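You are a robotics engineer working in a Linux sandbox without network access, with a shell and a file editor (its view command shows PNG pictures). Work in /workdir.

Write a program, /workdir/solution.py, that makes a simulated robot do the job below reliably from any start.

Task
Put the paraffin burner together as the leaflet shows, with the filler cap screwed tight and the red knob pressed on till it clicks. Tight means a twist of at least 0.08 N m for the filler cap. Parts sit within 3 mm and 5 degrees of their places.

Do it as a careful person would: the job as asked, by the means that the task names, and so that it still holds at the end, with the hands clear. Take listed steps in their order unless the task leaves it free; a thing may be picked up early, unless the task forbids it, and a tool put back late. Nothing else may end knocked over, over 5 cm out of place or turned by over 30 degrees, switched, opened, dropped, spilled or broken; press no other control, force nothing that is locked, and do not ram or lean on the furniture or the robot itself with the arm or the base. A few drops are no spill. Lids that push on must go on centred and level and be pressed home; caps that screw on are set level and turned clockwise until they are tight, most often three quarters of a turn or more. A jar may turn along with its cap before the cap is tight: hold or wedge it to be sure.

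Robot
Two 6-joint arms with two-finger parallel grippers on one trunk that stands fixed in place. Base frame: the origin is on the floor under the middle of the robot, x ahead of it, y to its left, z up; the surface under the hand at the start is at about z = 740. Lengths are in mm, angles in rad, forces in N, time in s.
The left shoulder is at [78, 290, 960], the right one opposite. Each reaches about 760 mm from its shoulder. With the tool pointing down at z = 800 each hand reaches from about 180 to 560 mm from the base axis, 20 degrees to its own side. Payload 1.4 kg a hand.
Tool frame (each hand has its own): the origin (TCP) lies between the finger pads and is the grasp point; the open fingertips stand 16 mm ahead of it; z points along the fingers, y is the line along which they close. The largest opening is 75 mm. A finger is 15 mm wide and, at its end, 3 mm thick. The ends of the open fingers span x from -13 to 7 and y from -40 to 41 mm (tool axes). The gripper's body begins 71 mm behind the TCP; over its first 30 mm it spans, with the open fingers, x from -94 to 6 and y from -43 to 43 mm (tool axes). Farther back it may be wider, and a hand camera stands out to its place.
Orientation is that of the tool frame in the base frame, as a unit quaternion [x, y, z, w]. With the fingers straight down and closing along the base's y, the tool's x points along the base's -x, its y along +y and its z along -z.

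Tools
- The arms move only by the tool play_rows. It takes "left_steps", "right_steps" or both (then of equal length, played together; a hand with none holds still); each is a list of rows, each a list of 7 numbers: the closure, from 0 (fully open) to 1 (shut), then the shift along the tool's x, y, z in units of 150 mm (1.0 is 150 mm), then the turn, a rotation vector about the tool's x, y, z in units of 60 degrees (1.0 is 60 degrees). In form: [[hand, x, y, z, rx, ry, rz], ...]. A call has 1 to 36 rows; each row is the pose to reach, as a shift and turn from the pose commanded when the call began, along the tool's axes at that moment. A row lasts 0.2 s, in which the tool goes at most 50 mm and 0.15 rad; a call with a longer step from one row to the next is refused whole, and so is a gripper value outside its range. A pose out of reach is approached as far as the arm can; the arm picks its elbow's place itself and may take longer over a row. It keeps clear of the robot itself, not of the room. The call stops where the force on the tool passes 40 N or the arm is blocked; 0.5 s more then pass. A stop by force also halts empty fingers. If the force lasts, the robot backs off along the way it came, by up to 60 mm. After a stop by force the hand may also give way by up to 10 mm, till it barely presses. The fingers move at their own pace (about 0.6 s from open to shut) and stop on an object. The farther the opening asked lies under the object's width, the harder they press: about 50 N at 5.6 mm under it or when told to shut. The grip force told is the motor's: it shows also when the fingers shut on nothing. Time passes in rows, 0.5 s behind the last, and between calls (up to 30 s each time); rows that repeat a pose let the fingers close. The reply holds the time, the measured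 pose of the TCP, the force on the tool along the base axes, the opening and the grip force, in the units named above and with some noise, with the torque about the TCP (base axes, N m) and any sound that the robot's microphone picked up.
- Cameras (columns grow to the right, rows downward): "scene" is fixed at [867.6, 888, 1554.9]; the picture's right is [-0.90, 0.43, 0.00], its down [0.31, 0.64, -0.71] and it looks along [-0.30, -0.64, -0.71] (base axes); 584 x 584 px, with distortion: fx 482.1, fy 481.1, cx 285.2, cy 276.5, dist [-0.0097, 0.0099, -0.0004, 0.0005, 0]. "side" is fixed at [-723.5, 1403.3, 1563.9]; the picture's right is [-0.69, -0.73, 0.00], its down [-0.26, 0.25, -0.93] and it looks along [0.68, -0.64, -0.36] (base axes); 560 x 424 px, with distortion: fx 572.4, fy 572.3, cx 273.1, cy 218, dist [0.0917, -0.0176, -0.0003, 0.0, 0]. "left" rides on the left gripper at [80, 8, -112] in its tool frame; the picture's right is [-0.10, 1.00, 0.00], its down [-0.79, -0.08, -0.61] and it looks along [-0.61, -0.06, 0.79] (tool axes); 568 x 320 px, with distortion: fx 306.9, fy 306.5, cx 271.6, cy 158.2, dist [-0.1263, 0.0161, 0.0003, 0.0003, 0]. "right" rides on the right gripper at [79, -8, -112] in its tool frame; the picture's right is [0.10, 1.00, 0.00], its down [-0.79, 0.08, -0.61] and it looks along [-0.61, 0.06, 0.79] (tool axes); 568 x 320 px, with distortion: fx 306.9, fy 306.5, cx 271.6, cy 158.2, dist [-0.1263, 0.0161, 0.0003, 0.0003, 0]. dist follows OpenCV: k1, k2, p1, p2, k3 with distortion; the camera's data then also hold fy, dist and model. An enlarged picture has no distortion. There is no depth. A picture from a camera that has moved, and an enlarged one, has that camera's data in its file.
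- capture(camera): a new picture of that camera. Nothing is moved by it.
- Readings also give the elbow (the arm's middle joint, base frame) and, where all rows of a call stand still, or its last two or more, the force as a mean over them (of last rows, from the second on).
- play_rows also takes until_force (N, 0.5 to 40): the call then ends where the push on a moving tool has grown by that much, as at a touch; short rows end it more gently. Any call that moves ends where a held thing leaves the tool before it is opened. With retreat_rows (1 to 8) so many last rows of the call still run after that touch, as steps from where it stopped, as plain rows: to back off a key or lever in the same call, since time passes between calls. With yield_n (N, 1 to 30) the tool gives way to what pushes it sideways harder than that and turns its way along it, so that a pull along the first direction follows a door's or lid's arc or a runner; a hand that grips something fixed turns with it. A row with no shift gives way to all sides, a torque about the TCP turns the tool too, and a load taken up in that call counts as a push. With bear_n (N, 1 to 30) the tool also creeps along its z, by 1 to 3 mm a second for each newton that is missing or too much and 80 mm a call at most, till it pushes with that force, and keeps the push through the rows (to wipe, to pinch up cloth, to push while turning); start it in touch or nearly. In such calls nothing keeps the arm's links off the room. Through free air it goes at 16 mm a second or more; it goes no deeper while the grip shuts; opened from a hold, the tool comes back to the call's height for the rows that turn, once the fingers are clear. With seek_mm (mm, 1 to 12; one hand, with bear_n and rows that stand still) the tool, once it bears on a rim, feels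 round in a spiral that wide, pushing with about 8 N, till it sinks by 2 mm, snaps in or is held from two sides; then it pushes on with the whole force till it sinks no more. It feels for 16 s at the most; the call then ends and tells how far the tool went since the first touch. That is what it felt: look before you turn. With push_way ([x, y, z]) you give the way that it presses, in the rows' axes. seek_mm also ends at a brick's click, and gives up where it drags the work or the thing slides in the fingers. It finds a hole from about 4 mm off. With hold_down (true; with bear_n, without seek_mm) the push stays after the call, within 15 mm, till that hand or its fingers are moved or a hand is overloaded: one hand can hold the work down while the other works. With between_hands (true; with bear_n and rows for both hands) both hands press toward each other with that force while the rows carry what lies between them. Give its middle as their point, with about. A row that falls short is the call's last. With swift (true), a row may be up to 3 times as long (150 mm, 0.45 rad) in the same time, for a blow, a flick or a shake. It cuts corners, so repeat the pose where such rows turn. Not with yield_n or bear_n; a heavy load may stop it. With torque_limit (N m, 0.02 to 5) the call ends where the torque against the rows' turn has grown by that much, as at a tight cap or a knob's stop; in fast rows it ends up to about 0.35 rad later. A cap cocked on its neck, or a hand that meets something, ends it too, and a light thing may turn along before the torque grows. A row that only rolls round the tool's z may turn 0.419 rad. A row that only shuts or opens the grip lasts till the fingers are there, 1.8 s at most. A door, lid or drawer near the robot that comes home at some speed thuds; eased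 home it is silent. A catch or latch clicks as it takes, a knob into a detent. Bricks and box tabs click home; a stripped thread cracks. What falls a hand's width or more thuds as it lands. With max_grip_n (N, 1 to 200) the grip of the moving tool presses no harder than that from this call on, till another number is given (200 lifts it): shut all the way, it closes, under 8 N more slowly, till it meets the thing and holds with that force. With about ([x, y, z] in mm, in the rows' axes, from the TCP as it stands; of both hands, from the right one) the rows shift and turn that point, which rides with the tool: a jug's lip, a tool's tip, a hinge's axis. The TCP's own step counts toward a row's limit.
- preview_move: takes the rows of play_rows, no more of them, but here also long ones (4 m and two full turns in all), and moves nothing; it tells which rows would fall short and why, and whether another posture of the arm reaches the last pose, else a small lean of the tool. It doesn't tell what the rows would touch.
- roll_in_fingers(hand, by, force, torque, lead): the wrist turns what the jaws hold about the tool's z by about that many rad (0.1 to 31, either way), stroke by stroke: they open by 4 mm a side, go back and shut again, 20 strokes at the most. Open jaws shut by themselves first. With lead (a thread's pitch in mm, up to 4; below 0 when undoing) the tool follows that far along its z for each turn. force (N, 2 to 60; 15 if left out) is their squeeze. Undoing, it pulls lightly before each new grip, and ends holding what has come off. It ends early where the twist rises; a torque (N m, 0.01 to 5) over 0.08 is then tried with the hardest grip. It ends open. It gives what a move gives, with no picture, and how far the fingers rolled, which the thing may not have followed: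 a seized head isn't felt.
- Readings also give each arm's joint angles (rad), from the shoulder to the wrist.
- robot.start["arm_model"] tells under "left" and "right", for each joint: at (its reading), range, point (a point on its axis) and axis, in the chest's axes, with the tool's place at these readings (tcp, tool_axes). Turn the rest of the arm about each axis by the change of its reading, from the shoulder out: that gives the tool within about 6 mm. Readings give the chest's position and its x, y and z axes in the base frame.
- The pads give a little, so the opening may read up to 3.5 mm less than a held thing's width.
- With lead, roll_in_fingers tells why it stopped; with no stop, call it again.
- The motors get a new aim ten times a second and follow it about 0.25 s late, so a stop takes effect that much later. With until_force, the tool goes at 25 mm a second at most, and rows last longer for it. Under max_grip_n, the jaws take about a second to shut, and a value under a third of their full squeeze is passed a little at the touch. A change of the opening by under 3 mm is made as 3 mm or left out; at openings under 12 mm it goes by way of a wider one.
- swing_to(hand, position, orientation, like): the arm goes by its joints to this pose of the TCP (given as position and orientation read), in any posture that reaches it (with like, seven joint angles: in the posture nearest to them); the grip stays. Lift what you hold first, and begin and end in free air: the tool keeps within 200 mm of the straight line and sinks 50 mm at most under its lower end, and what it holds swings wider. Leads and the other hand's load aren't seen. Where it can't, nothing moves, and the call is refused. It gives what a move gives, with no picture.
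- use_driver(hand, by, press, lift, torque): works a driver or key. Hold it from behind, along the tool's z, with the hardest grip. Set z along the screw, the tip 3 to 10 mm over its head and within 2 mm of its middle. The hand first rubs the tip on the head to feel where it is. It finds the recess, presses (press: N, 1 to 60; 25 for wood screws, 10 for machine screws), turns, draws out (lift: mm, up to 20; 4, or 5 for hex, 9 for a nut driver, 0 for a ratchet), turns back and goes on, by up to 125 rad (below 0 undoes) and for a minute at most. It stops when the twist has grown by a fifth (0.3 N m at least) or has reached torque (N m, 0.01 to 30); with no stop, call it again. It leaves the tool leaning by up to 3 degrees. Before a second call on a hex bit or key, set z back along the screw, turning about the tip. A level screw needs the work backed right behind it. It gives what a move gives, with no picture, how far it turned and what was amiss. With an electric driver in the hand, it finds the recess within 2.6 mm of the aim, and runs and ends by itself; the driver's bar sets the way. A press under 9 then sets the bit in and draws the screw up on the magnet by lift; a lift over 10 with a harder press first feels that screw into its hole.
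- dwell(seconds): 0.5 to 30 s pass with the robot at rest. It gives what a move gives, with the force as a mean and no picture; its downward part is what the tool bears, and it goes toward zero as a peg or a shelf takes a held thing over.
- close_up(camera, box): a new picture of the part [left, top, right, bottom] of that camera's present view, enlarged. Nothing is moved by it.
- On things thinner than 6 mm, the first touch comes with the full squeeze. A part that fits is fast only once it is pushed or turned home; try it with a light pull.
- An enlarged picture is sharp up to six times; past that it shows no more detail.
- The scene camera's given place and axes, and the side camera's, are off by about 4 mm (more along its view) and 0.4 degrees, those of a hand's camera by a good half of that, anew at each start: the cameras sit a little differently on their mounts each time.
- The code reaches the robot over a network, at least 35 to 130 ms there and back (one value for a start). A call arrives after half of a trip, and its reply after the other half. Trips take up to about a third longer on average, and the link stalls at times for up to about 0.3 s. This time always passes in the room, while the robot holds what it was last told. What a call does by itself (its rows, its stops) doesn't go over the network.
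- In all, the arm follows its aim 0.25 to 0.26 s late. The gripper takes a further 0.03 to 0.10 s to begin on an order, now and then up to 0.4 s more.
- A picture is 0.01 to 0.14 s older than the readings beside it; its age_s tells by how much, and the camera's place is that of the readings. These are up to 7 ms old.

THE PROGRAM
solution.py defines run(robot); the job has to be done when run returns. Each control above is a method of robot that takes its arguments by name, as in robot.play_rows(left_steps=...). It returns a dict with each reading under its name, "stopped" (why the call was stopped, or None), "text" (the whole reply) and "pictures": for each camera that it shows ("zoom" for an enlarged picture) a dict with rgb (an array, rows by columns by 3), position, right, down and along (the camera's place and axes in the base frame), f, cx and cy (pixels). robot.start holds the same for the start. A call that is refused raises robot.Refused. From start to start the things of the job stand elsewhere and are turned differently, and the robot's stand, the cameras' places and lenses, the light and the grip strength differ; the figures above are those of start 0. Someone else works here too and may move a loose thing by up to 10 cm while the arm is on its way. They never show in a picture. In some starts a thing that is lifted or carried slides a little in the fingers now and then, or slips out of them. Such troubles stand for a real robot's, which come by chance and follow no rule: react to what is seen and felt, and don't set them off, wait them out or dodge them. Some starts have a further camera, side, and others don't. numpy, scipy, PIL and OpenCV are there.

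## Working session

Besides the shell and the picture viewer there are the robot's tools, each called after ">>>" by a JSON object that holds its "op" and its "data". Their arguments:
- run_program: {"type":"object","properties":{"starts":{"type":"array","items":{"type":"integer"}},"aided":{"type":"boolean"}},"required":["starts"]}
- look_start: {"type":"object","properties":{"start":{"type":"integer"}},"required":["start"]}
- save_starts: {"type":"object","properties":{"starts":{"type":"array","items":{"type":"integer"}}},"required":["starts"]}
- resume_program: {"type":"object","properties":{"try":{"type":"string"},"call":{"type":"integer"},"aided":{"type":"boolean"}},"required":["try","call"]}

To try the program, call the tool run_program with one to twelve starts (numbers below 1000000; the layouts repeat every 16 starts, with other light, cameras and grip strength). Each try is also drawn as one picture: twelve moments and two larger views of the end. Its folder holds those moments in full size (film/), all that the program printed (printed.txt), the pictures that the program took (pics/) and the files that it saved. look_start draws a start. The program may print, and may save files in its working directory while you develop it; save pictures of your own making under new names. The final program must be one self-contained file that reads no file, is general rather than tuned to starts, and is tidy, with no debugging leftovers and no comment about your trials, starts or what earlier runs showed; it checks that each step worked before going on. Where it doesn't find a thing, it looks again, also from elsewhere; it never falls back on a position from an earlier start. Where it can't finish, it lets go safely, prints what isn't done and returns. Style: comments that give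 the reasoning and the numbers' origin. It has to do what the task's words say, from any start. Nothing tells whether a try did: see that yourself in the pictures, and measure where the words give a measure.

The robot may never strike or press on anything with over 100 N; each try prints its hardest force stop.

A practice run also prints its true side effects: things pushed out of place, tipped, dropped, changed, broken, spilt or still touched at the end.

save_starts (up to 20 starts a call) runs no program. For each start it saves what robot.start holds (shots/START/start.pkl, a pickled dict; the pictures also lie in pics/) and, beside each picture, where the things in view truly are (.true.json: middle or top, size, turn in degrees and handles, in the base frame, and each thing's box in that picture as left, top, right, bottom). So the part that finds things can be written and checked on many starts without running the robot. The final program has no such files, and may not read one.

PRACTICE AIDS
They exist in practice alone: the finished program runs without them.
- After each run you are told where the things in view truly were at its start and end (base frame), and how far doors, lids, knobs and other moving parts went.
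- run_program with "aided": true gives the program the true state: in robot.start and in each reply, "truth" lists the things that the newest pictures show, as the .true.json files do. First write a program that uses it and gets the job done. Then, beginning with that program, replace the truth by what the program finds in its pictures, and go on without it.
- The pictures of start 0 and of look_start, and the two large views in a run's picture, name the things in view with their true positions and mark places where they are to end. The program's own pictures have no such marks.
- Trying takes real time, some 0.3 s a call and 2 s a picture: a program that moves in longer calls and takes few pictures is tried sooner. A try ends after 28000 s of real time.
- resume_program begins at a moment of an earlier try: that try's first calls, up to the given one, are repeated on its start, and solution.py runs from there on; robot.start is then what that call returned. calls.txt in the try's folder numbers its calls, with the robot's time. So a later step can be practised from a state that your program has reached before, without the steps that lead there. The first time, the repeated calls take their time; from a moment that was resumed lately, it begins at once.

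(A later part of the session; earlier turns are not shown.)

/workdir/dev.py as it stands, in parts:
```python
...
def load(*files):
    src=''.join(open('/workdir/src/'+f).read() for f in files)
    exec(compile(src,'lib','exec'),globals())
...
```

```bash
cd /workdir && cat src/a_kin.py src/b_vis.py src/d_cal.py
```

```text
import copy
import functools

import cv2
import numpy as np
from scipy.sparse.csgraph import dijkstra
from scipy.spatial import ConvexHull
from scipy.spatial.distance import cdist
from scipy.spatial.transform import Rotation

TABLE = 740.0
UP = np.array([0.0, 0.0, 1.0])


class Trouble(Exception):
    """A step didn't work out; the text says why."""


# ---------------------------------------------------------------- geometry

def unit(v):
    v = np.asarray(v, float)
    return v / np.linalg.norm(v, axis=-1, keepdims=True)


def rot(v):
    return cv2.Rodrigues(np.asarray(v, float).reshape(3, 1))[0]


def rotvec(R):
    return Rotation.from_matrix(R).as_rotvec()


def pose(p=(0, 0, 0), R=None):
    T = np.eye(4)
    T[:3, 3] = p
    if R is not None:
        T[:3, :3] = R
    return T


def inv(T):
    return pose(-T[:3, :3].T @ T[:3, 3], T[:3, :3].T)


def apply(T, points):
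    return np.asarray(points, float) @ T[:3, :3].T + T[:3, 3]


def yawed(angle):
    return rot([0, 0, angle])


def heading_of(v):
    return np.arctan2(v[1], v[0])


def wrap(angle, period=2 * np.pi):
    return (angle + period / 2) % period - period / 2


def tool_axes(heading, pitch):
    """Fingers closing level, leaning out by pitch toward heading; the camera is on the near side."""
    return yawed(heading) @ rot([0, np.pi - pitch, 0])


def pitch_of(T):
    return np.arctan2(-T[2, 0], -T[2, 2])


def facing(T):
    """The heading that a tool leans toward."""
    return heading_of(T[:, 1]) - np.pi / 2


def raised(T, height):
    return pose(UP * height) @ T


# Link lengths, from robot.start["arm_model"] turned back to zero readings.
SHOULDER_Z, SHOULDER_OUT = 960.0, 20.0
UPPER_ARM, FOREARM, FOREARM_BEND = 264.0, np.hypot(245.0, 60.0), np.arctan2(60.0, 245.0)
WRIST_LINK, HAND_LENGTH, HAND_OFFSET = 74.0, 166.3, 44.0
LIMITS = np.array([[-2.583, 3.019], [-1.536, 2.059], [0.035, 3.054], [-1.536, 1.536], [0.035, 3.107], [-2.059, 2.059]])


class Chain:
    """Kinematics of one arm; side is +1 for the left and -1 for the right."""

    def __init__(self, side):
        self.side = side
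        self.base = np.array([60.0, 300.0 * side, SHOULDER_Z])
        self.flange = np.array([[1.0, 0, 0], [0, 0, -side], [0, side, 0]])

    def frames(self, q):
        """Tool pose, and a point and the axis of each joint."""
        s = self.side
        steps = [((0, 0, 0), (0, 0, -s)), ((SHOULDER_OUT, 0, 0), (0, 1, 0)), ((0, 0, UPPER_ARM), (0, 1, 0)),
                 ((-60.0, 0, 245.0), (0, 1, 0)), ((0, 0, WRIST_LINK), (-s, 0, 0)), ((0, 0, 0), (0, 1, 0))]
        p, R, points, axes = self.base, np.eye(3), [], []
        for (offset, axis), angle in zip(steps, q):
            p = p + R @ offset
            points.append(p)
            axes.append(R @ axis)
            R = R @ rot(np.multiply(axis, angle))
        R = R @ self.flange
        return pose(p + R @ [HAND_OFFSET, 0, HAND_LENGTH], R), np.array(points), np.array(axes)

    def tool(self, q):
        return self.frames(q)[0]

    def skeleton(self, q):
        """Tool pose, and the places of shoulder, elbow, both wrist joints and the motor that stands out from the second."""
        T, points, axes = self.frames(q)
        return T, [*points[1:5], points[4] + 68 * self.side * axes[4]]

    def joints(self, T):
        """Elbow-up joint angles for a tool pose, or None when the arm is too short."""
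        s, R = self.side, T[:3, :3]
        w = T[:3, 3] - R @ [HAND_OFFSET, 0, HAND_LENGTH] - self.base
        heading = heading_of(w)
        R = yawed(-heading) @ R
        q5 = np.arccos(np.clip(-s * R[1, 2], -1, 1))
        lean = np.arctan2(R[0, 2], R[2, 2]) % (2 * np.pi)
        rest = rot([s * q5, 0, 0]) @ rot([0, -lean, 0]) @ R @ self.flange.T
        out = np.hypot(w[0], w[1]) - SHOULDER_OUT - WRIST_LINK * np.sin(lean)
        up = w[2] - WRIST_LINK * np.cos(lean)
        c = (out ** 2 + up ** 2 - UPPER_ARM ** 2 - FOREARM ** 2) / (2 * UPPER_ARM * FOREARM)
        if abs(c) > 1:
            return None
        bend = np.arccos(c)
        q2 = np.arctan2(out, up) - np.arctan2(FOREARM * np.sin(bend), UPPER_ARM + FOREARM * c)
        q3 = bend + FOREARM_BEND
        return np.array([-s * heading, q2, q3, wrap(lean - q2 - q3), q5, np.arctan2(rest[0, 2], rest[0, 0])])


# ---------------------------------------------------------------- shapes

class Shape:
    """A rigid set of turned bodies and blocks, with just enough to predict its edges and to keep clear of it."""

    def __init__(self, rings=(), circles=(), walls=(), lines=(), solids=()):
        self.rings = np.reshape(rings, (-1, 6))       # x, y, inner r, outer r, z0, z1: what hides things
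        self.circles = np.reshape(circles, (-1, 4))   # x, y, z, r: creases that show as edges
        self.walls = np.reshape(walls, (-1, 5))       # x, y, r, z0, z1: cylinders that show an outline
        self.lines = np.reshape(lines, (-1, 6))       # both ends of a straight crease
        self.solids = np.reshape(solids, (-1, 7))     # middle, half sides and rounding of upright boxes

    def __add__(self, other):
        return Shape(*(np.vstack(pair) for pair in zip(vars(self).values(), vars(other).values())))

    def at(self, x=0.0, y=0.0, z=0.0):
        return Shape(self.rings + [x, y, 0, 0, z, z], self.circles + [x, y, z, 0],
                     self.walls + [x, y, 0, z, z], self.lines + [x, y, z, x, y, z], self.solids + [x, y, z, 0, 0, 0, 0])

    def boxes(self):
        """The corners of a box round each solid."""
        signs = np.array([(x, y, z) for x in (-1, 1) for y in (-1, 1) for z in (-1, 1)])
        return self.solids[:, None, :3] + signs * (self.solids[:, 3:6] + self.solids[:, 6:] * [1, 1, 0])[:, None]

    def distance(self, points):
        """From each point to the nearest solid; negative inside."""
        d = np.abs(points[:, None] - self.solids[:, :3]) - self.solids[:, 3:6]
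        out = np.hypot(np.maximum(d[..., 0], 0), np.maximum(d[..., 1], 0)) - self.solids[:, 6]
        inside = np.minimum(np.maximum(out, d[..., 2]), 0)
        return (np.hypot(np.maximum(out, 0), np.maximum(d[..., 2], 0)) + inside).min(1)

    def hides(self, points, eye, shrink=0.25):
        """Which points lie behind one of the rings, seen from eye."""
        if not len(self.rings):
            return np.zeros(len(points), bool)
        x, y, inner, outer, z0, z1 = self.rings.T[:, :, None]
        d = eye - points
        dz = np.where(np.abs(d[:, 2]) < 1e-6, 1e-6, d[:, 2])
        ta, tb = (z0 + shrink - points[:, 2]) / dz, (z1 - shrink - points[:, 2]) / dz
        t0, t1 = np.maximum(np.minimum(ta, tb), 0), np.minimum(np.maximum(ta, tb), 1)
        px, py = points[:, 0] - x, points[:, 1] - y

        def radius(t):
            return np.hypot(px + t * d[:, 0], py + t * d[:, 1])
        nearest = np.clip(-(px * d[:, 0] + py * d[:, 1]) / (d[:, 0] ** 2 + d[:, 1] ** 2 + 1e-9), t0, t1)
        farthest = np.maximum(radius(t0), radius(t1))
        return ((t1 > t0) & (radius(nearest) < outer - shrink) & (farthest > inner + shrink)).any(0)

    def samples(self, eye, spacing):
        """Points along all edges, as seen from eye, and their tangents."""
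        out = []
        for x, y, z, r in self.circles:
            n = int(np.clip(6.3 * r / spacing, 12, 120))
            a = (np.arange(n) + 0.5) * 2 * np.pi / n
            c, s = np.cos(a), np.sin(a)
            out.append((np.c_[x + r * c, y + r * s, np.full(n, z)], np.c_[-s, c, 0 * a]))
        straight = list(self.lines)
        for x, y, r, z0, z1 in self.walls:
            toward, half = np.arctan2(eye[1] - y, eye[0] - x), np.arccos(min(r / np.hypot(eye[0] - x, eye[1] - y), 1))
            for a in (toward - half, toward + half):
                straight.append([x + r * np.cos(a), y + r * np.sin(a), z0, x + r * np.cos(a), y + r * np.sin(a), z1])
        for line in np.reshape(straight, (-1, 2, 3)):
            n = int(np.linalg.norm(line[1] - line[0]) / spacing) + 1
            t = (np.arange(n)[:, None] + 0.5) / n
            out.append((line[0] + t * (line[1] - line[0]), np.tile(unit(line[1] - line[0]), (n, 1))))
        return np.vstack([p for p, _ in out]), np.vstack([t for _, t in out])


def turned(levels, creases):
    """A turned body from its levels (z, bore radius, outer radius), foot first, and its creases (z, r)."""
    rings, walls, solids = [], [], []
    for (z0, in0, out0), (z1, in1, out1) in zip(levels, levels[1:]):
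        if z1 > z0:
            n = 1 if (in0, out0) == (in1, out1) else int(np.ceil((z1 - z0) / 2))
            for k in range(n):
                t = np.array([k, k + 1]) / n
                bore = max(in0 + t * (in1 - in0))
                rings.append([0, 0, bore or -1, min(out0 + t * (out1 - out0)), *(z0 + t * (z1 - z0))])
            if out0 == out1 and z1 - z0 > 3:
                walls.append([0, 0, out0, z0 + 0.5, z1 - 0.5])
            solids.append([0, 0, (z0 + z1) / 2, 0, 0, (z1 - z0) / 2, max(out0, out1)])
    return Shape(rings, [(0, 0, z, r) for z, r in creases], walls, solids=solids)


def block(low, high):
    return Shape(solids=np.r_[np.add(low, high) / 2, np.subtract(high, low) / 2, 0])


# ---------------------------------------------------------------- pictures

class View:
    """One picture with its camera; T is the camera's pose in the frame that things are sought in."""

    def __init__(self, picture, frame=np.eye(4)):
        axes = np.c_[picture["right"], picture["down"], picture["along"]]
        self.T = inv(frame) @ pose(picture["position"], Rotation.from_matrix(axes).as_matrix())
        self.f = np.array([picture["f"], picture.get("fy", picture["f"])])
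        self.c = np.array([picture["cx"], picture["cy"]])
        self.rgb = np.ascontiguousarray(picture["rgb"])
        if "dist" in picture:
            K = np.array([[self.f[0], 0, self.c[0]], [0, self.f[1], self.c[1]], [0, 0, 1]])
            self.rgb = cv2.undistort(self.rgb, K, np.asarray(picture["dist"], float))
        self.size = np.array(self.rgb.shape[1::-1])
        self.free = np.ones(self.rgb.shape[:2], np.uint8)
        self.hiders = {}
        self.cache = {}

    def project(self, points):
        """Pixels and depths of points given in the frame."""
        p = (np.asarray(points, float) - self.T[:3, 3]) @ self.T[:3, :3]
        return p[..., :2] / np.maximum(p[..., 2:], 1.0) * self.f + self.c, p[..., 2]

    def ray(self, uv):
        xy = (np.asarray(uv, float) - self.c) / self.f
        return unit(np.concatenate([xy, np.ones_like(xy[..., :1])], -1)) @ self.T[:3, :3].T

    def at_height(self, uv, z):
        d = self.ray(uv)
        return self.T[:3, 3] + d * ((z - self.T[2, 3]) / d[..., 2:])

    def sees(self, uv, border=2):
        ok = ((uv >= border) & (uv <= self.size - 1 - border)).all(-1)
        ij = np.clip(np.round(uv).astype(int), 0, self.size - 1)
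        return ok & (self.free[ij[..., 1], ij[..., 0]] > 0)

    def shows(self, point, beyond=0.0):
        """Whether a point is in the picture, or less than so many mm beyond its sides."""
        uv, depth = self.project(point)
        return depth > 60 and (np.abs(uv - self.size / 2) < self.size / 2 + beyond * self.f / depth).all()

    def unhidden(self, points):
        """Which points no known thing stands in front of."""
        keep = np.ones(len(points), bool)
        for thing, P in self.hiders.items():
            keep[keep] = ~thing.shape.hides(apply(inv(P), points[keep]), apply(inv(P), self.T[:3, 3]), -1.0)
        return keep

    def colours(self, points):
        """Logarithms of the colours at those points that show."""
        uv, depth = self.project(points)
        keep = self.sees(uv) & (depth > 20)
        if keep.any():
            keep[keep] = self.unhidden(points[keep])
        return np.log(self.rgb[tuple(uv[keep].round().astype(int).T[::-1])] + 10.0)

    def mask(self, corners, grow=0.0):
        """Leave out the part of the picture that a convex body covers, and grow mm more."""
        ahead = self.project(corners)[1] - 25
        cuts = [a + (b - a) * s / (s - t) for a, s in zip(corners, ahead) for b, t in zip(corners, ahead) if s > 0 > t]
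        if ahead.max() > 0:
            uv, depth = self.project(np.vstack([corners[ahead > 0]] + cuts))
            hull = cv2.convexHull(uv.astype(np.int32))
            cv2.fillConvexPoly(self.free, hull, 0)
            cv2.polylines(self.free, [hull], True, 0, int(np.clip(2 * grow * self.f[0] / depth.mean(), 1, 200)))

    def green(self):
        """The same view with only what is green in it: green is about 1.6 times red on the tank, 0.9 on the table."""
        view, image = copy.copy(self), np.log(cv2.GaussianBlur(self.rgb, (0, 0), 1.0) + 10.0)
        view.rgb, view.cache = 200 * np.clip((image[..., 1] - image[..., 0] - 0.1) / 0.15, 0, 1)[..., None] * np.ones(3), {}
        return view

    def slopes(self, shrink, blur):
        """Colour gradients at a reduced size, in units of the faintest step that stands out from the grain.

        They are taken of the logarithm, so that dim and bright light give the same contrast.
        """
        w, h = self.size // shrink
        image = np.log(self.rgb[:h * shrink, :w * shrink].astype(np.float32) + 30)
        image = cv2.GaussianBlur(cv2.resize(image, (w, h), interpolation=cv2.INTER_AREA), (0, 0), blur)
        gx, gy = (cv2.Sobel(image, cv2.CV_32F, *d, scale=max(blur, 0.8) * 2.5 / 8) for d in ((1, 0), (0, 1)))
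        faint = float(np.clip(3.5 * np.percentile(np.linalg.norm(gx[::3, ::3], axis=2), 30), 0.025, 0.06))
        return gx / faint, gy / faint

    def edge_maps(self, shrink):
        """Edge strength in eight directions, less what clutter gives in any direction; ninth, where the view is free.

        They are kept in hundredths, as bytes, since a search needs those of many pictures.
        """
        if shrink not in self.cache:
            gx, gy = self.slopes(shrink, 0.4)
            free = cv2.resize(self.free, gx.shape[1::-1], interpolation=cv2.INTER_NEAREST)
            slope = [np.linalg.norm(gx * np.cos(a) + gy * np.sin(a), axis=2) for a in np.arange(8, dtype=np.float32) * np.pi / 8]
            maps = [cv2.GaussianBlur(clarity(slope[k] / 1.5, slope[k - 4] / 1.5), (0, 0), 0.6) for k in range(8)]
            clutter = cv2.GaussianBlur(np.mean(maps, 0), (0, 0), 2.5)
            maps = np.round(100 * np.array([(m - clutter) * free for m in maps] + [free])).astype(np.int8)
            self.cache[shrink] = np.pad(maps, ((0, 0), (1, 1), (1, 1)))
        return self.cache[shrink]

    def edges(self, shape, T, spacing, beyond=False):
        """A shape's edge points that show (or lie beyond the picture): in its frame, in pixels, and their normals."""
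        eye = apply(inv(T), self.T[:3, 3])
        points, tangents = shape.samples(eye, spacing)
        uv, depth = self.project(apply(T, points))
        keep = (self.sees(uv) | beyond) & (depth > 20)
        keep[keep] = ~shape.hides(points[keep], eye)
        keep[keep] = self.unhidden(apply(T, points[keep]))
        points, uv = points[keep], uv[keep]
        along = self.project(apply(T, points + 0.1 * tangents[keep]))[0] - uv
        return points, uv, unit(along[:, ::-1] * [1, -1] + 1e-12)


def clarity(across, along):
    """0 to 1: how clearly there is an edge in the expected direction, from the slopes across and along it."""
    step = np.maximum(across - 1.5 * along, 0)
    return step ** 2 / (step ** 2 + 1)


def find_edges(view, uv, normal, reach):
    """Offset of the nearest clear edge along each normal, within reach pixels, and its weight."""
    blur = 1.0 if reach < 5 else 1.5 if reach < 12 else 2.5
    step = blur / 2
    offsets = np.arange(-int(reach / step) - 1, int(reach / step) + 2) * step
    grid = uv[:, None] + offsets[None, :, None] * normal[:, None]
    # The mean of three places along the edge has less grain.
    beside = 2 * blur * normal[:, None, ::-1] * [1, -1]
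    gx, gy = (np.mean([cv2.remap(g, (grid + k * beside).astype(np.float32), None, cv2.INTER_CUBIC) for k in (-1, 0, 1)], 0)
              for g in view.slopes(1, blur))
    nx, ny = normal.T[:, :, None, None]
    across, along = np.linalg.norm(gx * nx + gy * ny, axis=2) * view.sees(grid, 1), np.linalg.norm(gx * ny - gy * nx, axis=2)
    left, mid, right = across[:, :-2], across[:, 1:-1], across[:, 2:]
    weight = clarity(mid, along[:, 1:-1]) * ((mid >= left) & (mid > right) & (left * right > 0))
    best = np.argmax(weight * np.exp(-2 * (offsets[1:-1] / reach) ** 2), 1)
    left, mid, right, weight = (a[np.arange(len(uv)), best] for a in (left, mid, right, weight))
    peak = np.clip(0.5 * (left - right) / np.minimum(left - 2 * mid + right, -1e-9), -1, 1)
    return offsets[1:-1][best] + step * peak, weight


def moved(T, twist):
    """T after a shift and a turn, both along its own axes."""
    return T @ pose(twist[:3], rot(twist[3:]))


def twist_between(A, B):
    D = inv(A) @ B
    return np.r_[D[:3, 3], rotvec(D[:3, :3])]


def spread(shift, tilt, spin, pivot=(0, 0, 0)):
    """Covariance of a pose from its doubts: in mm at the pivot, in degrees about level axes and about its own z."""
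    lever = np.eye(6)
    lever[:3, 3:] = np.cross(np.eye(3), pivot)
    doubts = np.r_[np.broadcast_to(shift, 3), np.radians(np.r_[np.broadcast_to(tilt, 2), spin])]
    return (lever * doubts ** 2) @ lever.T


class Fit:
    def __init__(self, T, support=0.0, count=0, cov=None):
        self.T, self.support, self.count, self.cov = T, support, count, cov


def refine(views, shape, T, expected, cov, reaches=(1.5, 1.0, 0.6, 0.6), spacing=2.0):
    """Pull the shape's edges onto the picture's, within a shrinking reach (mm); expected and cov are the prior."""
    prior = np.linalg.inv(cov)
    for reach in reaches:
        found = []
        for view in views:
            points, uv, normal = view.edges(shape, T, spacing)
            if len(points):
                depth = view.project(apply(T, points))[1]
                pixels = max(reach * view.f[0] / np.median(depth), 2.0)
                offset, weight = find_edges(view, uv, normal, pixels)
                found.append((view, points, uv + offset[:, None] * normal, normal, weight, pixels))
        if not found:
            return Fit(T)
        for _ in range(3):
            H, g, hits = prior.copy(), prior @ twist_between(T, expected), []
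            for view, points, target, normal, weight, pixels in found:
                uv, depth = view.project(apply(T, points))
                miss = ((target - uv) * normal).sum(1)
                n = normal * view.f / depth[:, None]
                pull = np.c_[n, -(n * (uv - view.c) / view.f).sum(1)] @ view.T[:3, :3].T @ T[:3, :3]
                J = np.c_[pull, np.cross(points, pull)]
                hits.append(weight / (1 + (miss / (0.4 * pixels)) ** 2) ** 2)
                w = hits[-1] / pixels ** 2
                H += J.T @ (J * w[:, None])
                g += J.T @ (w * miss)
            T = moved(T, np.linalg.solve(H, g))
    hits = np.concatenate(hits)
    return Fit(T, float(hits.mean()), len(hits), np.linalg.inv(H))


def scan(views, shape, T, shifts, grain):
    """For each shift of T, how well the shape's edges lie on those of the pictures, to within about grain mm."""
    total, seen, count = np.zeros(len(shifts)), np.zeros(len(shifts)), 1
    for view in views:
        points, _, normal = view.edges(shape, T, 3 * grain, beyond=True)
        if len(points):
            keep = np.linspace(0, len(points) - 1, min(len(points), 300)).astype(int)
            p = apply(inv(view.T) @ T, points[keep]).astype(np.float32)
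            shrink = max(1, int(round(grain * view.f[0] / np.median(p[:, 2]))))
            maps = view.edge_maps(shrink)
            x, y, z = p.T[:, None] + (shifts @ view.T[:3, :3]).astype(np.float32).T[:, :, None]
            u, v = (np.clip((a / np.maximum(z, 1) * float(f) + float(c + 0.5)) / shrink + 1, 0, n - 1).astype(np.int32)
                    for a, f, c, n in zip((x, y), view.f, view.c, maps.shape[:0:-1]))
            direction = np.round(heading_of(normal[keep].T) * 8 / np.pi).astype(int) % 8
            total += maps[direction, v, u].sum(1)
            seen += maps[8, v, u].sum(1)
            count = max(count, len(keep))
    return total / (seen + 100 * count)    # as if one more view had shown nothing: that tells against what is barely seen


def lattice(reach, grain):
    """Points grain apart in an ellipsoid with these half axes."""
    reach = np.broadcast_to(reach, 3)
    axes = [np.arange(-int(r / grain), int(r / grain) + 1) * grain for r in reach]
    points = np.stack(np.meshgrid(*axes), -1).reshape(-1, 3)
    return points[np.linalg.norm(points / np.maximum(reach, 1e-6), axis=1) < 1.15]


def peaks(scores, points, apart, count):
    """Indices of the best scores whose points are apart from each other."""
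    found, scores = [], scores.copy()
    while len(found) < count and scores.max() > 0:
        found.append(np.argmax(scores))
        scores[np.linalg.norm(points - points[found[-1]], axis=1) < apart] = 0
    return found


def locate(views, shape, T, reach, cov, variants=(np.eye(4),), grain=0.8, tries=3):
    """The best fit of a shape within reach mm (along its axes) of T, or of one of these variants of T."""
    shifts, found = lattice(reach, grain) @ T[:3, :3].T, []
    for V in variants:
        scores = scan(views, shape, T @ V, shifts, grain)
        found += [(scores[k], pose(shifts[k]) @ T @ V) for k in peaks(scores, shifts, 3 * grain, tries)]
    found.sort(key=lambda guess: -guess[0])
    reaches = [r for r in (6.0, 4.0, 2.5) if r <= 2 * grain] + [1.5, 1.0, 0.6, 0.6]
    fits = [refine(views, shape, G, T, cov, reaches) for _, G in found[:tries]]
    return max(fits, key=lambda fit: fit.support, default=Fit(T))


def tint(views, shape, T, floor):
    """A shape's colour against that of the table round it, as logarithms: brightness, red and blue less green."""
    circle = np.c_[np.cos(np.arange(16) * np.pi / 8), np.sin(np.arange(16) * np.pi / 8), np.zeros(16)]
    core = apply(T, np.vstack([[x, y, z] + circle * (max(inner, 0) + outer) / 2 for x, y, inner, outer, z0, z1 in shape.rings
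                               for z in np.linspace(z0, z1, int((z1 - z0) * outer / 150) + 3)[1:-1]]))
    middle = core.mean(0)
    table = [*middle[:2], floor] + circle * (1.5 * np.linalg.norm(core - middle, axis=1).max() + 15)
    pairs = [(view.colours(core), view.colours(table)) for view in views if view.shows(middle, 60)]
    colours = [np.median(own, 0) - np.median(ground, 0) for own, ground in pairs if len(own) > len(core) / 3 and len(ground) > 3]
    red, green, blue = np.median(colours, 0) if colours else np.full(3, np.nan)
    return np.array([(red + green + blue) / 3, red - green, blue - green])


def sweep(views, shape, centre, reach, grain, variants=(np.eye(4),)):
    """Poses that suit a shape on the level of centre and within reach mm of it, each after its score.

    A shape looks much the same anywhere in a tile of 30 grains, so its edges are worked out once for each tile.
    """
    shifts = np.stack(np.meshgrid(*[np.arange(-15, 16) * grain] * 2, [0]), -1).reshape(-1, 3)
    found = []
    for tile in centre + lattice([reach + 10, reach + 10, 0], 30 * grain):
        near = [view for view in views if view.shows(tile + 20 * UP, 23 * grain)]
        for V in variants if near else ():
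            scores = scan(near, shape, pose(tile) @ V, shifts, grain)
            found += [(scores[k], pose(tile + shifts[k]) @ V) for k in peaks(scores, shifts, 7 * grain, 2)]
    return found


def best_apart(found, apart, count):
    """The best of some scored poses that are apart from each other."""
    scores, places = np.array([0.0] + [s for s, _ in found]), np.array([np.zeros(3)] + [T[:3, 3] for _, T in found])
    return [found[k - 1] for k in peaks(scores, places, apart, count)]


# ---------------------------------------------------------------- calibration

class Calibration:
    """What the readings don't know, by least squares over sightings of the tank from the hands.

    Unknowns: sixteen errors of each arm (see Arm.posture, footing and mount), the table's z, and x, y and turn of the
    tank for each place where it has stood.
    """
    PLAY = np.radians([0.16, 0.04, 0.04, 0.06, 0.06, 0.06])      # the gears' play, new at every pose
    # The task's figures: some mm and 2 to 6 degrees at the hand (mostly the wrist's), 0.2 degrees at the camera.
    ARM_DOUBT = np.r_[np.radians([0.8] * 3 + [3.0] * 3), [12] * 3, 0.012, np.radians([0.4] * 3 + [0.25] * 3)]
    SURPRISE = 30.0       # a cost that six degrees of freedom all but never reach by chance

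    def __init__(self):
        self.x = np.r_[np.zeros(32), TABLE]
        self.sightings, self.places, self.cost = [], [], 0.0      # places: which one each sighting shows; -1 if false

    @property
    def table(self):
        return self.x[32]

    def tank(self, place=None, x=None):
        x = self.x if x is None else x
        at = 33 + 3 * (max(self.places) if place is None else place)
        return pose(x[[at, at + 1, 32]], yawed(x[at + 2]))

    def count(self, arm):
        return sum(s[0] is arm and place >= 0 for s, place in zip(self.sightings, self.places))

    def linearise(self):
        """For each sighting: the tank's pose by it, how that changes with the arms' errors, and its weight."""
        out = []
        for arm, readings, seen, cov in self.sightings:
            P, J = arm.camera(readings) @ seen, np.zeros((6, 32))
            J[:, arm.slots] = np.transpose([twist_between(P, arm.camera(readings, step) @ seen) / step.max()
                                            for step in np.diag(self.ARM_DOUBT / 20)])
            play = J[:, arm.slots][:, :6] * self.PLAY
            out.append((P, J, np.linalg.inv(play @ play.T + cov / 4 + spread(0.5, 0.05, 0.05))))
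        return out

    def solve(self, linear, places):
        """Cost and unknowns if the sightings show these places."""
        x = np.r_[self.x[:33], np.zeros(3 * max(places) + 3)]
        expected = np.r_[np.zeros(32), TABLE, np.zeros(len(x) - 33)]
        prior = np.r_[self.ARM_DOUBT, self.ARM_DOUBT, 3.0, np.full(len(x) - 33, 1e6)] ** -2.0
        used = [(*terms, place) for terms, place in zip(linear, places) if place >= 0]
        for P, _, _, place in used:
            x[33 + 3 * place:36 + 3 * place] = P[0, 3], P[1, 3], heading_of(P[:, 0])
        H, g, cost = np.diag(prior), prior * (expected - x), prior @ (expected - x) ** 2
        for P, by_arms, W, place in used:
            miss, J = twist_between(P, self.tank(place, x)), np.c_[by_arms, np.zeros((6, len(x) - 32))]
            J[:3, [33 + 3 * place, 34 + 3 * place, 32]], J[3:, 35 + 3 * place] = -P[:3, :3].T, -P[2, :3]
            H, g, cost = H + J.T @ W @ J, g + J.T @ W @ miss, cost + miss @ W @ miss
        step = np.linalg.solve(H, g)
        return cost - step @ g + self.SURPRISE * (0.6 * max(places) + places.count(-1)), x + step

    def update(self, arm, seen, cov):
        """Take in the tank's pose in the frame of an arm's camera; False if it can't be right."""
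        self.sightings.append((arm, arm.readings, seen, cov))
        linear, places = self.linearise(), self.places + [max(self.places + [0])]
        if self.solve(linear, places)[0] > self.cost + 0.5 * self.SURPRISE:
            # The tank may have been moved before one of the last sightings, or one of them may be false.
            choices = [places]
            for k in range(len(places))[-8:]:
                choices.append(places[:k] + [max(places[:k] + [-1]) + 1] * (len(places) - k))
                choices.append(places[:k] + [-1] + places[k + 1:])
            places = min((c for c in choices if max(c) >= 0), key=lambda choice: self.solve(linear, choice)[0])
        self.places, self.x = places, self.solve(linear, places)[1]
        self.cost, self.x = self.solve(self.linearise(), places)
        return places[-1] >= 0
```

```bash
cd /workdir && cat lg.sh; ls runs | tail -12; for r in 021_start120 021_start123 021_start116; do echo == $r; ./lg.sh $r "TROUBLE|REPLY" 260; done; grep -l "left the tool" runs/*/log.txt; grep -c . runs/021_start120/calls.txt
```

```text
#!/bin/sh
# usage: lg.sh RUN pattern [width] [from sim time] [to]
awk -F'[[|]' -v a=${4:-0} -v b=${5:-99999} '$2+0>=a && $2+0<=b' /workdir/runs/$1/log.txt | grep -E "$2" | sed 's/np.float64//g; s/array//g; s/  */ /g; s/\[ /[/g; s/|[ 0-9]*\]/]/; s/ dq \[.*//; s/ \[0, 0.*, \([-0-9]*, [-0-9]*\)\]/ [\1]/' | cut -c1-${3:-170}
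020_start67
020_start68
020_start74
020_start76
021_start112
021_start114
021_start116
021_start118
021_start119
021_start120
021_start122
021_start123
== 021_start120
[423] REPLY left ['heard: snap']
[742] TROUBLE filler cap the filler cap isn't home
[2269] REPLY left ['stopped in row 6 (left hand): the held thing left the tool; the commanded pose is now the measured one']
[2269] TROUBLE pot stand the left arm was stopped on its way: stopped in row 6 (left hand): the held thing left the tool; the commanded pose is now the measured one
[2269] TROUBLE pot stand the pot stand slipped out of the fingers
== 021_start123
[460] REPLY left ['heard: snap']
[864] REPLY left ['stopped in row 16 (left hand): the held thing left the tool; the commanded pose is now the measured one']
[864] TROUBLE wick the left arm was stopped on its way: stopped in row 16 (left hand): the held thing left the tool; the commanded pose is now the measured one
[864] TROUBLE wick the wick slipped out of the fingers
== 021_start116
[424] REPLY left ['heard: snap']
[478] TROUBLE filler cap the filler cap isn't where it was
[1425] TROUBLE wide tube the wide tube won't go into its place
runs/015_start32/log.txt
runs/015_start39/log.txt
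runs/015_start42/log.txt
runs/021_start120/log.txt
runs/021_start123/log.txt
1003
```

```bash
cd /workdir && ./lg.sh 021_start123 "" 200 840 1010 | grep -v settle | head -60; echo; ./lg.sh 021_start120 "" 200 2240 2400 | grep -v settle | head -40
```

```text
[843] #53 see wick 0.49 211 0.55 [-0.72 -1.1 0.21] 5
[843] grasp miss [-1.07 1.5 -0.44 -0.29 0.21 0.04]
[846] #54 see wick 0.48 211 0.56 [-0.16 -0.05 -0.39] 5
[846] grasp miss [0.69 -0.35 1.03 -0.03 -0.08 -0.09]
[849] width 37.0 34.8 [0.37 -0.39 0.33 0.01 0.04 -0. ]
[858] #55 cal 0.59 522
[858] tank [540.37 194.92 739.92] 2.49 [0, 0] 44.62
[864] REPLY left ['stopped in row 16 (left hand): the held thing left the tool; the commanded pose is now the measured one']
[864] TROUBLE wick the left arm was stopped on its way: stopped in row 16 (left hand): the held thing left the tool; the commanded pose is now the measured one
[864] TROUBLE wick the wick slipped out of the fingers
[900] guess wick 0.19 [664.7 78.25]
[907] #56 see wick 0.44 213 0.22 [-1.83 3.21 0.59] 30
[907] plan wick 7.87 left 44.0 direct takes 4.32 mounts 1.29 direct 7.87
[913] #57 see wick 0.41 213 0.56 [-0.02 2.21 1.95] 20
[917] #58 see wick 0.5 199 1.53 [-1.32 -1.96 0.08] 10
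[917] grasp miss [-23.37 3.06 -52.82 0.39 0.25 -0.13]
[931] #59 see wick 0.53 211 1.24 [0.9 1.24 -0.04] 5
[931] grasp miss [-1.17 -0.93 -1.83 -0.06 -0.13 -0.04]
[933] width 37.0 35.2 [-1.7 -1.64 -2.13 0.03 -0.12 -0.15]
[943] #60 cal 0.56 637
[943] tank [541.88 196.09 739.99] 2.49 [0, 0] 48.12
[960] #61 sight wick 0.66 -693 [0.72 1.43 0.51] 0.59 630 [-1.09 1.47 -0.47] | part 0.42 257 dhold [-0.73 0.27 0.62 0. 0.41 0. ]
[960] off [1.58 3.55 23.9 ] tilt [-1.39 -0.49] sd [0.19 0.18 0.09 0.39 0.35 0.01]
[974] #62 sight wick 0.62 -647 [0.34 0.35 0.32] 0.59 535 [-1.08 1.53 -0.5 ] | part 0.45 258 dhold [-0.29 0.08 0.02 0.06 0.38 -0. ]
[974] off [0.96 -0.42 5.48] tilt [-0.61 -0.23] sd [0.15 0.17 0.09 0.38 0.3 0.01]
[982] at [0.05 0.11 43.26] tilt [0.06 0.1 ] push 0 F [-0.7 -0.3 -0.4]
[983] at [1.38 0.04 42.74] tilt [-0.34 0.1 ] push 0 F [0.5 1.4 1.1]
[984] at [2.29 0.76 40.28] tilt [-0.46 0.1 ] push 0 F [-1.4 -0.2 4.1]
[984] at [2.41 -0.16 40.29] tilt [-0.51 0.1 ] push 0 F [-1.3 -0.7 2.8]
[992] at [-0.52 -0.53 36.97] tilt [0.17 -0.03] push 0.5 F [0.6 0.6 -0.5]
[992] at [0.94 0.09 32.59] tilt [-0.23 -0.07] push 0 F [-0.5 -0.8 0.2]
[993] at [0.8 -0.22 22.94] tilt [-0.17 -0.07] push 0 F [1.2 -0.1 1. ]
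[995] at [0.79 -0.61 15.77] tilt [-0.11 -0.06] push 0 F [0.1 0.2 0.9]
[996] at [0.9 -0.48 8.96] tilt [-0.28 -0.06] push 0 F [0. -0.9 1.1]
[997] at [0.38 -0.46 2.68] tilt [-0.17 -0.06] push 0 F [0.5 0.2 1. ]
[998] at [0.68 0.02 1.79] tilt [-0.17 -0.07] push 0 F [-0.1 -0.2 0.9]
[998] at [0.8 0.04 0.61] tilt [-0.23 -0.07] push 0 F [-0.8 1.4 1.9]
[999] at [0.64 -0.3 0.3 ] tilt [-0.17 -0.07] push 0 F [-1.6 1.8 3.3]
[999] #63 sight wick 0.49 -779 [-0.18 0.2 0.02] 0.59 -923 [-1.05 1.21 -0.39] | part 0.57 160 dhold [-0.87 0.1 -0.16 0.47 0.33 0. ]
[999] off [-0.29 -0.29 -38.69] tilt [-0.46 0.35] sd [0.17 0.21 0.13 0.36 0.34 0.01]
[1008] #64 cal 0.56 738
[1008] tank [542.55 196.14 740.02] 2.49 [0, 0] 50.29
[1008] #65 after wick 0.6 326 [-0.17 -0.36 0.11] [-0.13 0.05] 0.57 575 [-0.12 -0.31 0.27] 0.61 614 [-1.19 1.22 -0.39]
[1008] TRUTH None
[1008] plan collar 6.54 left 10.0 direct takes 3.1 mounts 2.33 direct 6.54

[2240] #159 see pot stand 0.53 680 0.68 [0.31 -1.92 0.19] 5
[2240] grasp miss [-0.01 1.28 0.94 -0.12 0.27 -0.07]
[2243] width 5.7 33.9 [0.03 0.88 1.02 -0.08 0.2 0.06]
[2255] #160 cal 0.53 1576
[2255] tank [541.25 107.48 739.24] -1.0 [1, 1] 182.37
[2269] REPLY left ['stopped in row 6 (left hand): the held thing left the tool; the commanded pose is now the measured one']
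[2269] TROUBLE pot stand the left arm was stopped on its way: stopped in row 6 (left hand): the held thing left the tool; the commanded pose is now the measured one
[2269] TROUBLE pot stand the pot stand slipped out of the fingers
[2292] guess pot stand 0.32 [544.42 503.78]
[2296] #161 see pot stand 0.53 1161 0.85 [0.95 3.96 0.49] 30
[2296] plan pot stand 6.89 left 20.0 direct takes 5.25 mounts 0.78 direct 6.89
[2305] #162 see pot stand 0.47 975 0.82 [0.74 -2.06 0.98] 20
[2309] #163 see pot stand 0.48 878 5.0 [-2.64 1.67 0.52] 10
[2309] grasp miss [-11.58 -4.6 -58.11 0.62 -0.13 0.8 ]
[2316] #164 see pot stand 0.53 681 0.63 [0.2 -1.5 0.71] 5
[2316] grasp miss [-0.38 1.59 1.06 -0. 0.03 -0.18]
[2320] #165 see pot stand 0.54 678 0.67 [0.11 -0.45 -0.33] 5
[2320] grasp miss [-0.07 0.67 0.46 0.2 -0.09 -0.11]
[2323] width 5.7 34.3 [-0.27 0.58 0.27 0.24 -0.04 -0.01]
[2334] #166 cal 0.53 1620
[2334] tank [542.51 117.31 739.46] -0.99 [1, 1] 188.36
[2362] #167 sight pot stand 0.45 578 [-0.03 -0.96 0.39] 0.65 -968 [-1.11 1.25 0.15] | part 0.39 1636 dhold [-0.54 0.1 -0.02 -0.18 0.54 -0.04]
[2362] off [-5.85 -3.01 9.43] tilt [1.25 1.08] sd [0.09 0.08 0.07 0.05 0.07 0.07]
[2380] #168 sight pot stand 0.47 529 [0.54 0.1 1.16] 0.67 -850 [-1.14 1.19 0.26] | part 0.4 1641 dhold [-0.05 0.05 -0.01 -0.04 -0.1 0.03]
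[2380] off [0.42 -1.12 3.69] tilt [0.15 0.32] sd [0.09 0.08 0.07 0.05 0.06 0.07]
[2398] #169 sight pot stand 0.47 515 [0.55 -0.01 0.72] 0.65 -939 [-1.08 1.25 0.15] | part 0.4 1639 dhold [-0.01 0.01 -0.08 0.01 -0.01 0.02]
[2398] off [0.14 0.08 8.48] tilt [-0.06 -0.01] sd [0.09 0.08 0.07 0.05 0.07 0.07]
```

```bash
cd /workdir && ./lg.sh 021_start116 "" 180 440 560 | grep -v settle | head -24; echo; ./lg.sh 021_start116 "" 180 1340 1500 | grep -v settle | head -60
```

```text
[458] #32 see filler cap 0.48 135 0.87 [-1.45 -0.66 0.57] 20
[458] #33 see wick 0.6 213 0.45 [-0.99 2.21 0.27] 20
[462] #34 see filler cap 0.61 135 0.61 [-0.83 1.02 0.76] 10
[462] grasp miss [-3.71 -1.25 -54.09 -0.06 0.34 -0.36]
[472] #35 see filler cap 0.11 135 2.05 [3.22 1.32 1.26] 5
[472] grasp miss [0.81 0.28 0.01 -0.06 -0.13 0.1 ]
[475] width 0.0 9.2 [0.81 0.05 0.39 0.07 0.08 0.27]
[478] TROUBLE filler cap the filler cap isn't where it was
[528] guess filler cap 0.47 [348.45 311.71]
[532] #36 see filler cap 0.5 136 0.65 [-1.76 0.9 0.67] 30
[532] plan filler cap 5.43 left 10.0 direct takes 3.17 mounts 1.83 direct 5.43
[539] #37 see filler cap 0.48 136 0.68 [-1.36 0.89 0.66] 20
[543] #38 see filler cap 0.56 135 1.08 [-0.87 -0.3 0.51] 10
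[543] grasp miss [-3.6 -1.3 -53.9 0.02 0.31 0.32]
[550] #39 see filler cap 0.66 135 0.75 [-1.2 -0.82 0.04] 5
[550] grasp miss [-0.21 0.49 1.14 -0.18 -0.31 0.05]
[552] width 30.8 33.9 [-0.34 0.65 0.86 -0.14 -0.23 0.04]

[1346] #90 sight wide tube 0.55 -354 [1.15 -0.55 0.7 ] 0.47 1049 [-1.13 0.67 -0.5 ] | part 0.46 340 dhold [-1.72 -0.07 -3.88 -0.04 0.32 -0. ]
[1346] off [5.81 4.15 80.28] tilt [-1.03 -0.61] sd [0.23 0.15 0.15 0.2 0.18 0.01]
[1358] #91 sight wide tube 0.59 -642 [-0.33 0.71 0.49] 0.56 773 [-1.18 0.9 -0.2 ] | part 0.52 359 dhold [-0.34 0.16 0.03 0.07 0.12 -0. ]
[1358] off [-2.08 -0.87 7.57] tilt [-0.09 0.04] sd [0.16 0.18 0.09 0.2 0.14 0.01]
[1363] #92 sight wide tube 0.56 -627 [-0.1 0.71 0.52] 0.56 768 [-1.2 0.9 -0.17] | part 0.53 359 dhold [0.09 0.05 0.06 0.04 0. -0. ]
[1363] off [-0.46 -0.11 6.26] tilt [0.14 0.29] sd [0.15 0.17 0.09 0.2 0.14 0.01]
[1381] at [-0.83 0.87 11.94] tilt [0.09 -0.29] push 0 F [-0.4 0.1 0.1]
[1382] at [0.59 0.73 11.07] tilt [-0.14 -0.24] push 0 F [-1.3 0. -0.2]
[1382] at [0.82 0.85 7.18] tilt [-0.14 -0.24] push 0 F [-0.6 -0.9 -0.8]
[1383] at [0.62 0.38 5.79] tilt [-0.14 -0.24] push 0 F [0.1 -0.2 2.6]
[1384] at [0.56 0.58 5.69] tilt [-0.14 -0.24] push 0 F [0. 0.2 1.8]
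[1391] at [0.18 1.15 5.67] tilt [0.04 -0.14] push 0.5 F [-0.2 0.1 0.4]
[1399] at [-0.13 0.93 5.51] tilt [-0.14 0.01] push 1 F [0.9 -0.2 -0.5]
[1406] at [-0.38 0.52 5.79] tilt [-0.02 0.06] push 2 F [-0.3 0.2 1.1]
[1413] at [-2.88 0.56 5.02] tilt [0.44 0.01] push 4 F [-0.7 0.5 3.2]
[1421] at [-2.61 1.11 4.7 ] tilt [0.55 -0.09] push 7 F [1.2 0.3 7.6]
[1425] TROUBLE wide tube the wide tube won't go into its place
[1429] #93 cal 0.37 1163
[1429] tank [456.51 187.19 739.88] 2.17 [0, 0] 92.85
[1448] #94 sight wide tube 0.56 -293 [1.12 -0.39 0.78] 0.36 1051 [-2.15 -0.78 -0.12] | part 0.4 354 dhold [1.43 -0.26 -6.2 0.03 -0.14 0. ]
[1448] off [2.91 1.37 79.17] tilt [-0.34 -0.05] sd [0.23 0.16 0.15 0.27 0.21 0.01]
[1463] #95 sight wide tube 0.57 -582 [0.75 0.94 0.29] 0.42 770 [-1.07 0.78 -0.51] | part 0.39 393 dhold [0.04 -0.05 0.1 -0.09 -0.15 -0. ]
[1463] off [-1.8 -0.09 7.46] tilt [0.3 0.29] sd [0.19 0.18 0.1 0.26 0.17 0.01]
[1478] #96 sight wide tube 0.56 -560 [0.75 0.68 -0.12] 0.42 767 [-1.05 0.8 -0.56] | part 0.4 392 dhold [0.03 -0.03 -0.02 -0.06 0.02 -0. ]
[1478] off [-0.68 0.07 6.81] tilt [0.26 0.07] sd [0.18 0.18 0.1 0.26 0.17 0.01]
[1496] at [-0.2 -0.21 12.45] tilt [0.13 -0. ] push 0 F [0. 0.2 -1. ]
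[1497] at [-0.08 -0.2 10.91] tilt [-0.1 0.15] push 0 F [1.3 0. -0.1]
[1498] at [0.32 -0.3 9.52] tilt [-0.16 0.15] push 0 F [0.5 -0.6 -2.2]
[1499] at [0.24 -0.25 8.85] tilt [-0.27 0.15] push 0 F [1.3 0. -0.4]
[1500] at [1.04 -0.96 7.85] tilt [-0.33 0.05] push 0 F [0. 0.5 4.6]
[1500] at [0.87 -0.7 7.94] tilt [-0.27 0.15] push 0 F [0.7 0.5 4.7]
```

```bash
cd /workdir && ls exp; cat exp/restore.py | head -50; cat dev.py | head -70; python3 -c "
import json;d=json.load(open('shots/0/pics/000_scene.true.json')) if 0 else None
import glob;f=glob.glob('shots/0/**/*scene*.true.json',recursive=True)+glob.glob('pics/*scene*.true.json');print(f[:2]);d=json.load(open(f[0]));print(d if isinstance(d,dict) and 0 else (d[:2] if isinstance(d,list) else {k:(v[:2] if isinstance(v,list) else v) for k,v in d.items()}))"
```

```text
al.py
alb.py
base.py
calfit.py
calfit2.py
calfit3.py
calfit4.py
calfit5.py
calfit6.py
caltest.py
caltest2.py
dbg.py
e1.py
e10.py
e11.py
e2.py
e3.py
e4.py
e5.py
e6.py
e7.py
e8.py
e9.py
fake.py
maps.py
old
old_hands.py
restore.py
import sys
sys.argv=['x','']
s=open('/workdir/exp/fake.py').read(); exec(s[:s.index("L=pickle.load")]); VERB=True
def restore(run,n,layout):
    job=Fake(Robot(layout)); S=pickle.load(open(f'/workdir/runs/{run}/sightings.pkl','rb'))
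    A={a.name:a for a in job.arms}
    for name,q,seat,seen,cov in S:
        A[name].readings=q; A[name].seat=seat; job.calibration.update(A[name],seen,cov)
    r=pickle.load(open(f'/workdir/runs/{run}/n{n:03d}.pkl','rb')); v=r['views'][0]
    job.tank.T=job.calibration.tank(); job.room.claim(job.tank.outline(job.tank.T)); A[v['arm']].readings=v['q']
    left=list(job.room.things)
    for name,sh,P in v['hiders']:
        t=[t for t in left if t.name==name][0]; left.remove(t); t.T=P; job.room.claim(t.outline(P))
    return job
if __name__=='__main__':
    job=restore('020_start67',76,3); L,R=job.arms; part=job.parts[3]
    job.tank.shape=Shape(**pickle.load(open('/workdir/runs/020_start67/n069.pkl','rb'))['items'][0][0])+WICK.at(0,0,55)
    hold=part.holds()[0]; L.load,L.hold=part,hold; L.readings=L.readings_at(L.joints(part.T@inv(hold))); part.T=None
    R.readings=R.joints(pose(R.chain.base+yawed(-.5)@[235,0,65],tool_axes(-.5,.15)))
    cost,S=job.mounting(L,part,hold); goal=raised(S,job.over(part))@inv(hold); print(cost,goal[:3,3],L.margin(goal),L.margin(L.T),L.q,L.joints(goal))
    names=['fence','floor','trunk']+[t.name for t in job.room.things if t.T is not None]+['own','other']
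    for tag,q in (('from',L.q),('to',L.joints(goal))):
        g=job.room.gaps(L,[q],L.body())[:,0]; print('   ',tag,[(n,round(x)) for n,x in zip(names,g) if x<45])
    for k in range(12): t=time.time(); w=job.room.route(L,goal,L.body(),22 if k<8 else 11); print(w and len(w),time.time()-t)
import pickle, glob, json, time, sys
def load(*files):
    src=''.join(open('/workdir/src/'+f).read() for f in files)
    exec(compile(src,'lib','exec'),globals())
load('a_kin.py','b_vis.py','c_parts.py','d_cal.py')
np.set_printoptions(precision=2,suppress=True,linewidth=200)
def draw(view,items,scale=1,gamma=.7,crop=None):
    im=(255*(view.rgb[:,:,::-1]/255.)**gamma).astype(np.uint8)
    im=cv2.resize(im,None,fx=scale,fy=scale,interpolation=cv2.INTER_CUBIC)
    al=[]
    for it in items:
        shape,T=it[:2]; col=it[2] if len(it)>2 else (255,0,255)
        uv=view.edges(shape,T,2.0)[1]; al.append(uv)
        for u,v in (uv+.5)*scale-.5: cv2.circle(im,(int(round(u*4)),int(round(v*4))),3,col,-1,cv2.LINE_AA,2)
    if crop and len(np.vstack(al)):
        a=np.vstack(al)*scale; c=(a.min(0)+a.max(0))/2; h=(a.max(0)-a.min(0)).max()*.56
        s=crop/2/h
        im=cv2.warpAffine(im,np.array([[s,0,crop/2-c[0]*s],[0,s,crop/2-c[1]*s]]),(crop,crop),flags=cv2.INTER_AREA)
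    return im
def grid(ims,n,name='a'):
    h=max(i.shape[0] for i in ims); w=max(i.shape[1] for i in ims)
    ims=[np.pad(i,((0,h-i.shape[0]),(0,w-i.shape[1]),(0,0))) for i in ims]
    while len(ims)%n: ims.append(ims[0]*0)
    cv2.imwrite(f'/workdir/v/{name}.png',np.vstack([np.hstack(ims[i:i+n]) for i in range(0,len(ims),n)]))
def pics(run): return [l for l in pickle.load(open(f'/workdir/runs/{run}/log.pkl','rb')) if l['kind']=='pic']
def tpose(t): return pose([t["centre"][0],t["centre"][1],t["foot_top_z"][0]],yawed(np.radians(t["yaw"]+(30 if "tank" in t["name"] or "stand" in t["name"] else 0))))
def locate0(view,shape,T,reach=30,cov=None,scales=(-.06,0,.06),spins=(0,),grain=1.2,top=4,**kw):
    cov=spread(20,5,5) if cov is None else cov
    eye=view.T[:3,3]; C=[]
    for s in scales:
      for sp in spins:
        T1=T@pose(R=yawed(sp)); T1[:3,3]+=s*(T[:3,3]-eye)
        for sc,a,b,mid in slide(view,shape,T1,reach,grain,2):
            T2=T1.copy(); T2[:3,3]+=(b-a)*np.linalg.norm(mid-eye)
            R=rot(np.cross(a,b)); T3=pose(eye+R@(T1[:3,3]-eye),R@T1[:3,:3])
            C.append((sc,T3))
    C.sort(key=lambda c:-c[0])
    F=[refine([view],shape,c[1],T,cov,reaches=(4,2.5,1.5,1,.6,.4,.4),**kw) for c in C[:top]]
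    return max(F,key=lambda f:f.support)
def bundle(make,par,free,obs,reach=.5,iters=6,verbose=True,prior=None):
    """obs: list of [view,T]; fits the free parameters and all poses"""
    for it in range(iters):
        shape=make(par); n=len(free)
        Hs=np.zeros((n,n)); gs=np.zeros(n); sup=[]
        for o in obs:
            view,T=o[:2]; cov=o[2] if len(o)>2 else spread(20,5,5)
            f=refine([view],shape,T,o[3] if len(o)>3 else T,cov,reaches=(reach,)); o[1]=T=f.T; sup.append(f.support)
            eye=apply(inv(T),view.T[:3,3])
            pts,uv,normal,edge=edges_id(view,shape,T,1.5)
            depth=view.project(apply(T,pts))[1]; px=max(reach*view.f[0]/np.median(depth),2.)
            off,w=find_edges(view,uv,normal,px); w=w/(1+(off/(.4*px))**2)**2/px**2
            nn=normal*view.f/depth[:,None]
            pull=np.c_[nn,-(nn*(uv-view.c)/view.f).sum(1)]@view.T[:3,:3].T@T[:3,:3]
            J=np.c_[pull,np.cross(pts,pull)]
            A=np.zeros((len(pts),n)); nc=len(shape.circles); nl=len(shape.lines)
            for k,name in enumerate(free):
                s2=make({**par,name:par[name]+1e-3})
                dc=(s2.circles-shape.circles)/1e-3; dw=(s2.walls-shape.walls)/1e-3; dl=(s2.lines-shape.lines)/1e-3
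                d=np.zeros_like(pts); m=edge<nc; e=edge[m]
                d[m]=dc[e,:3]+dc[e,3:]*np.c_[unit(pts[m,:2]-shape.circles[e,:2]),np.zeros(m.sum())]
                m=(edge>=nc)&(edge<nc+nl); e=edge[m]-nc; d[m]=(dl[e,:3]+dl[e,3:])/2
                m=edge>=nc+nl; e=(edge[m]-nc-nl)//2
                d[m,:2]=dw[e,:2]+dw[e,2:3]*unit(pts[m,:2]-shape.walls[e,:2])
                A[:,k]=(d*pull).sum(1)
            Hp=J.T@(J*w[:,None])+np.linalg.inv(cov); B=A.T@(J*w[:,None]); K=B@np.linalg.inv(Hp)
            Hs+=A.T@(A*w[:,None])-K@B.T; gs+=A.T@(w*off)-K@(J.T@(w*off)+(np.linalg.inv(cov)@twist_between(T,o[3]) if len(o)>3 else 0))
        d=np.linalg.solve(Hs+np.eye(n)*.5,gs)
        for k,name in enumerate(free): par[name]+=d[k]
    if verbose: print('support',np.mean(sup).round(3),{k:round(float(par[k]),2) for k in free})
    return par
['shots/0/pics/000_scene.true.json']
{'time_s': 0.0, 'things': [{'name': 'paraffin burner tank', 'centre': [503.0, 240.0, 791.0], 'size': [180.0, 180.0, 103.0], 'yaw': -175.0, 'tilt': 0, 'foot_top_z': [740.0, 843.0], 'box': [266, 250, 347, 326]}, {'name': 'burner wick', 'centre': [573.0, 100.0, 762.0], 'size': [38.0, 38.0, 44.0], 'yaw': 11.0, 'tilt': 0, 'foot_top_z': [740.0, 784.0], 'box': [245, 250, 261, 274]}]}
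```

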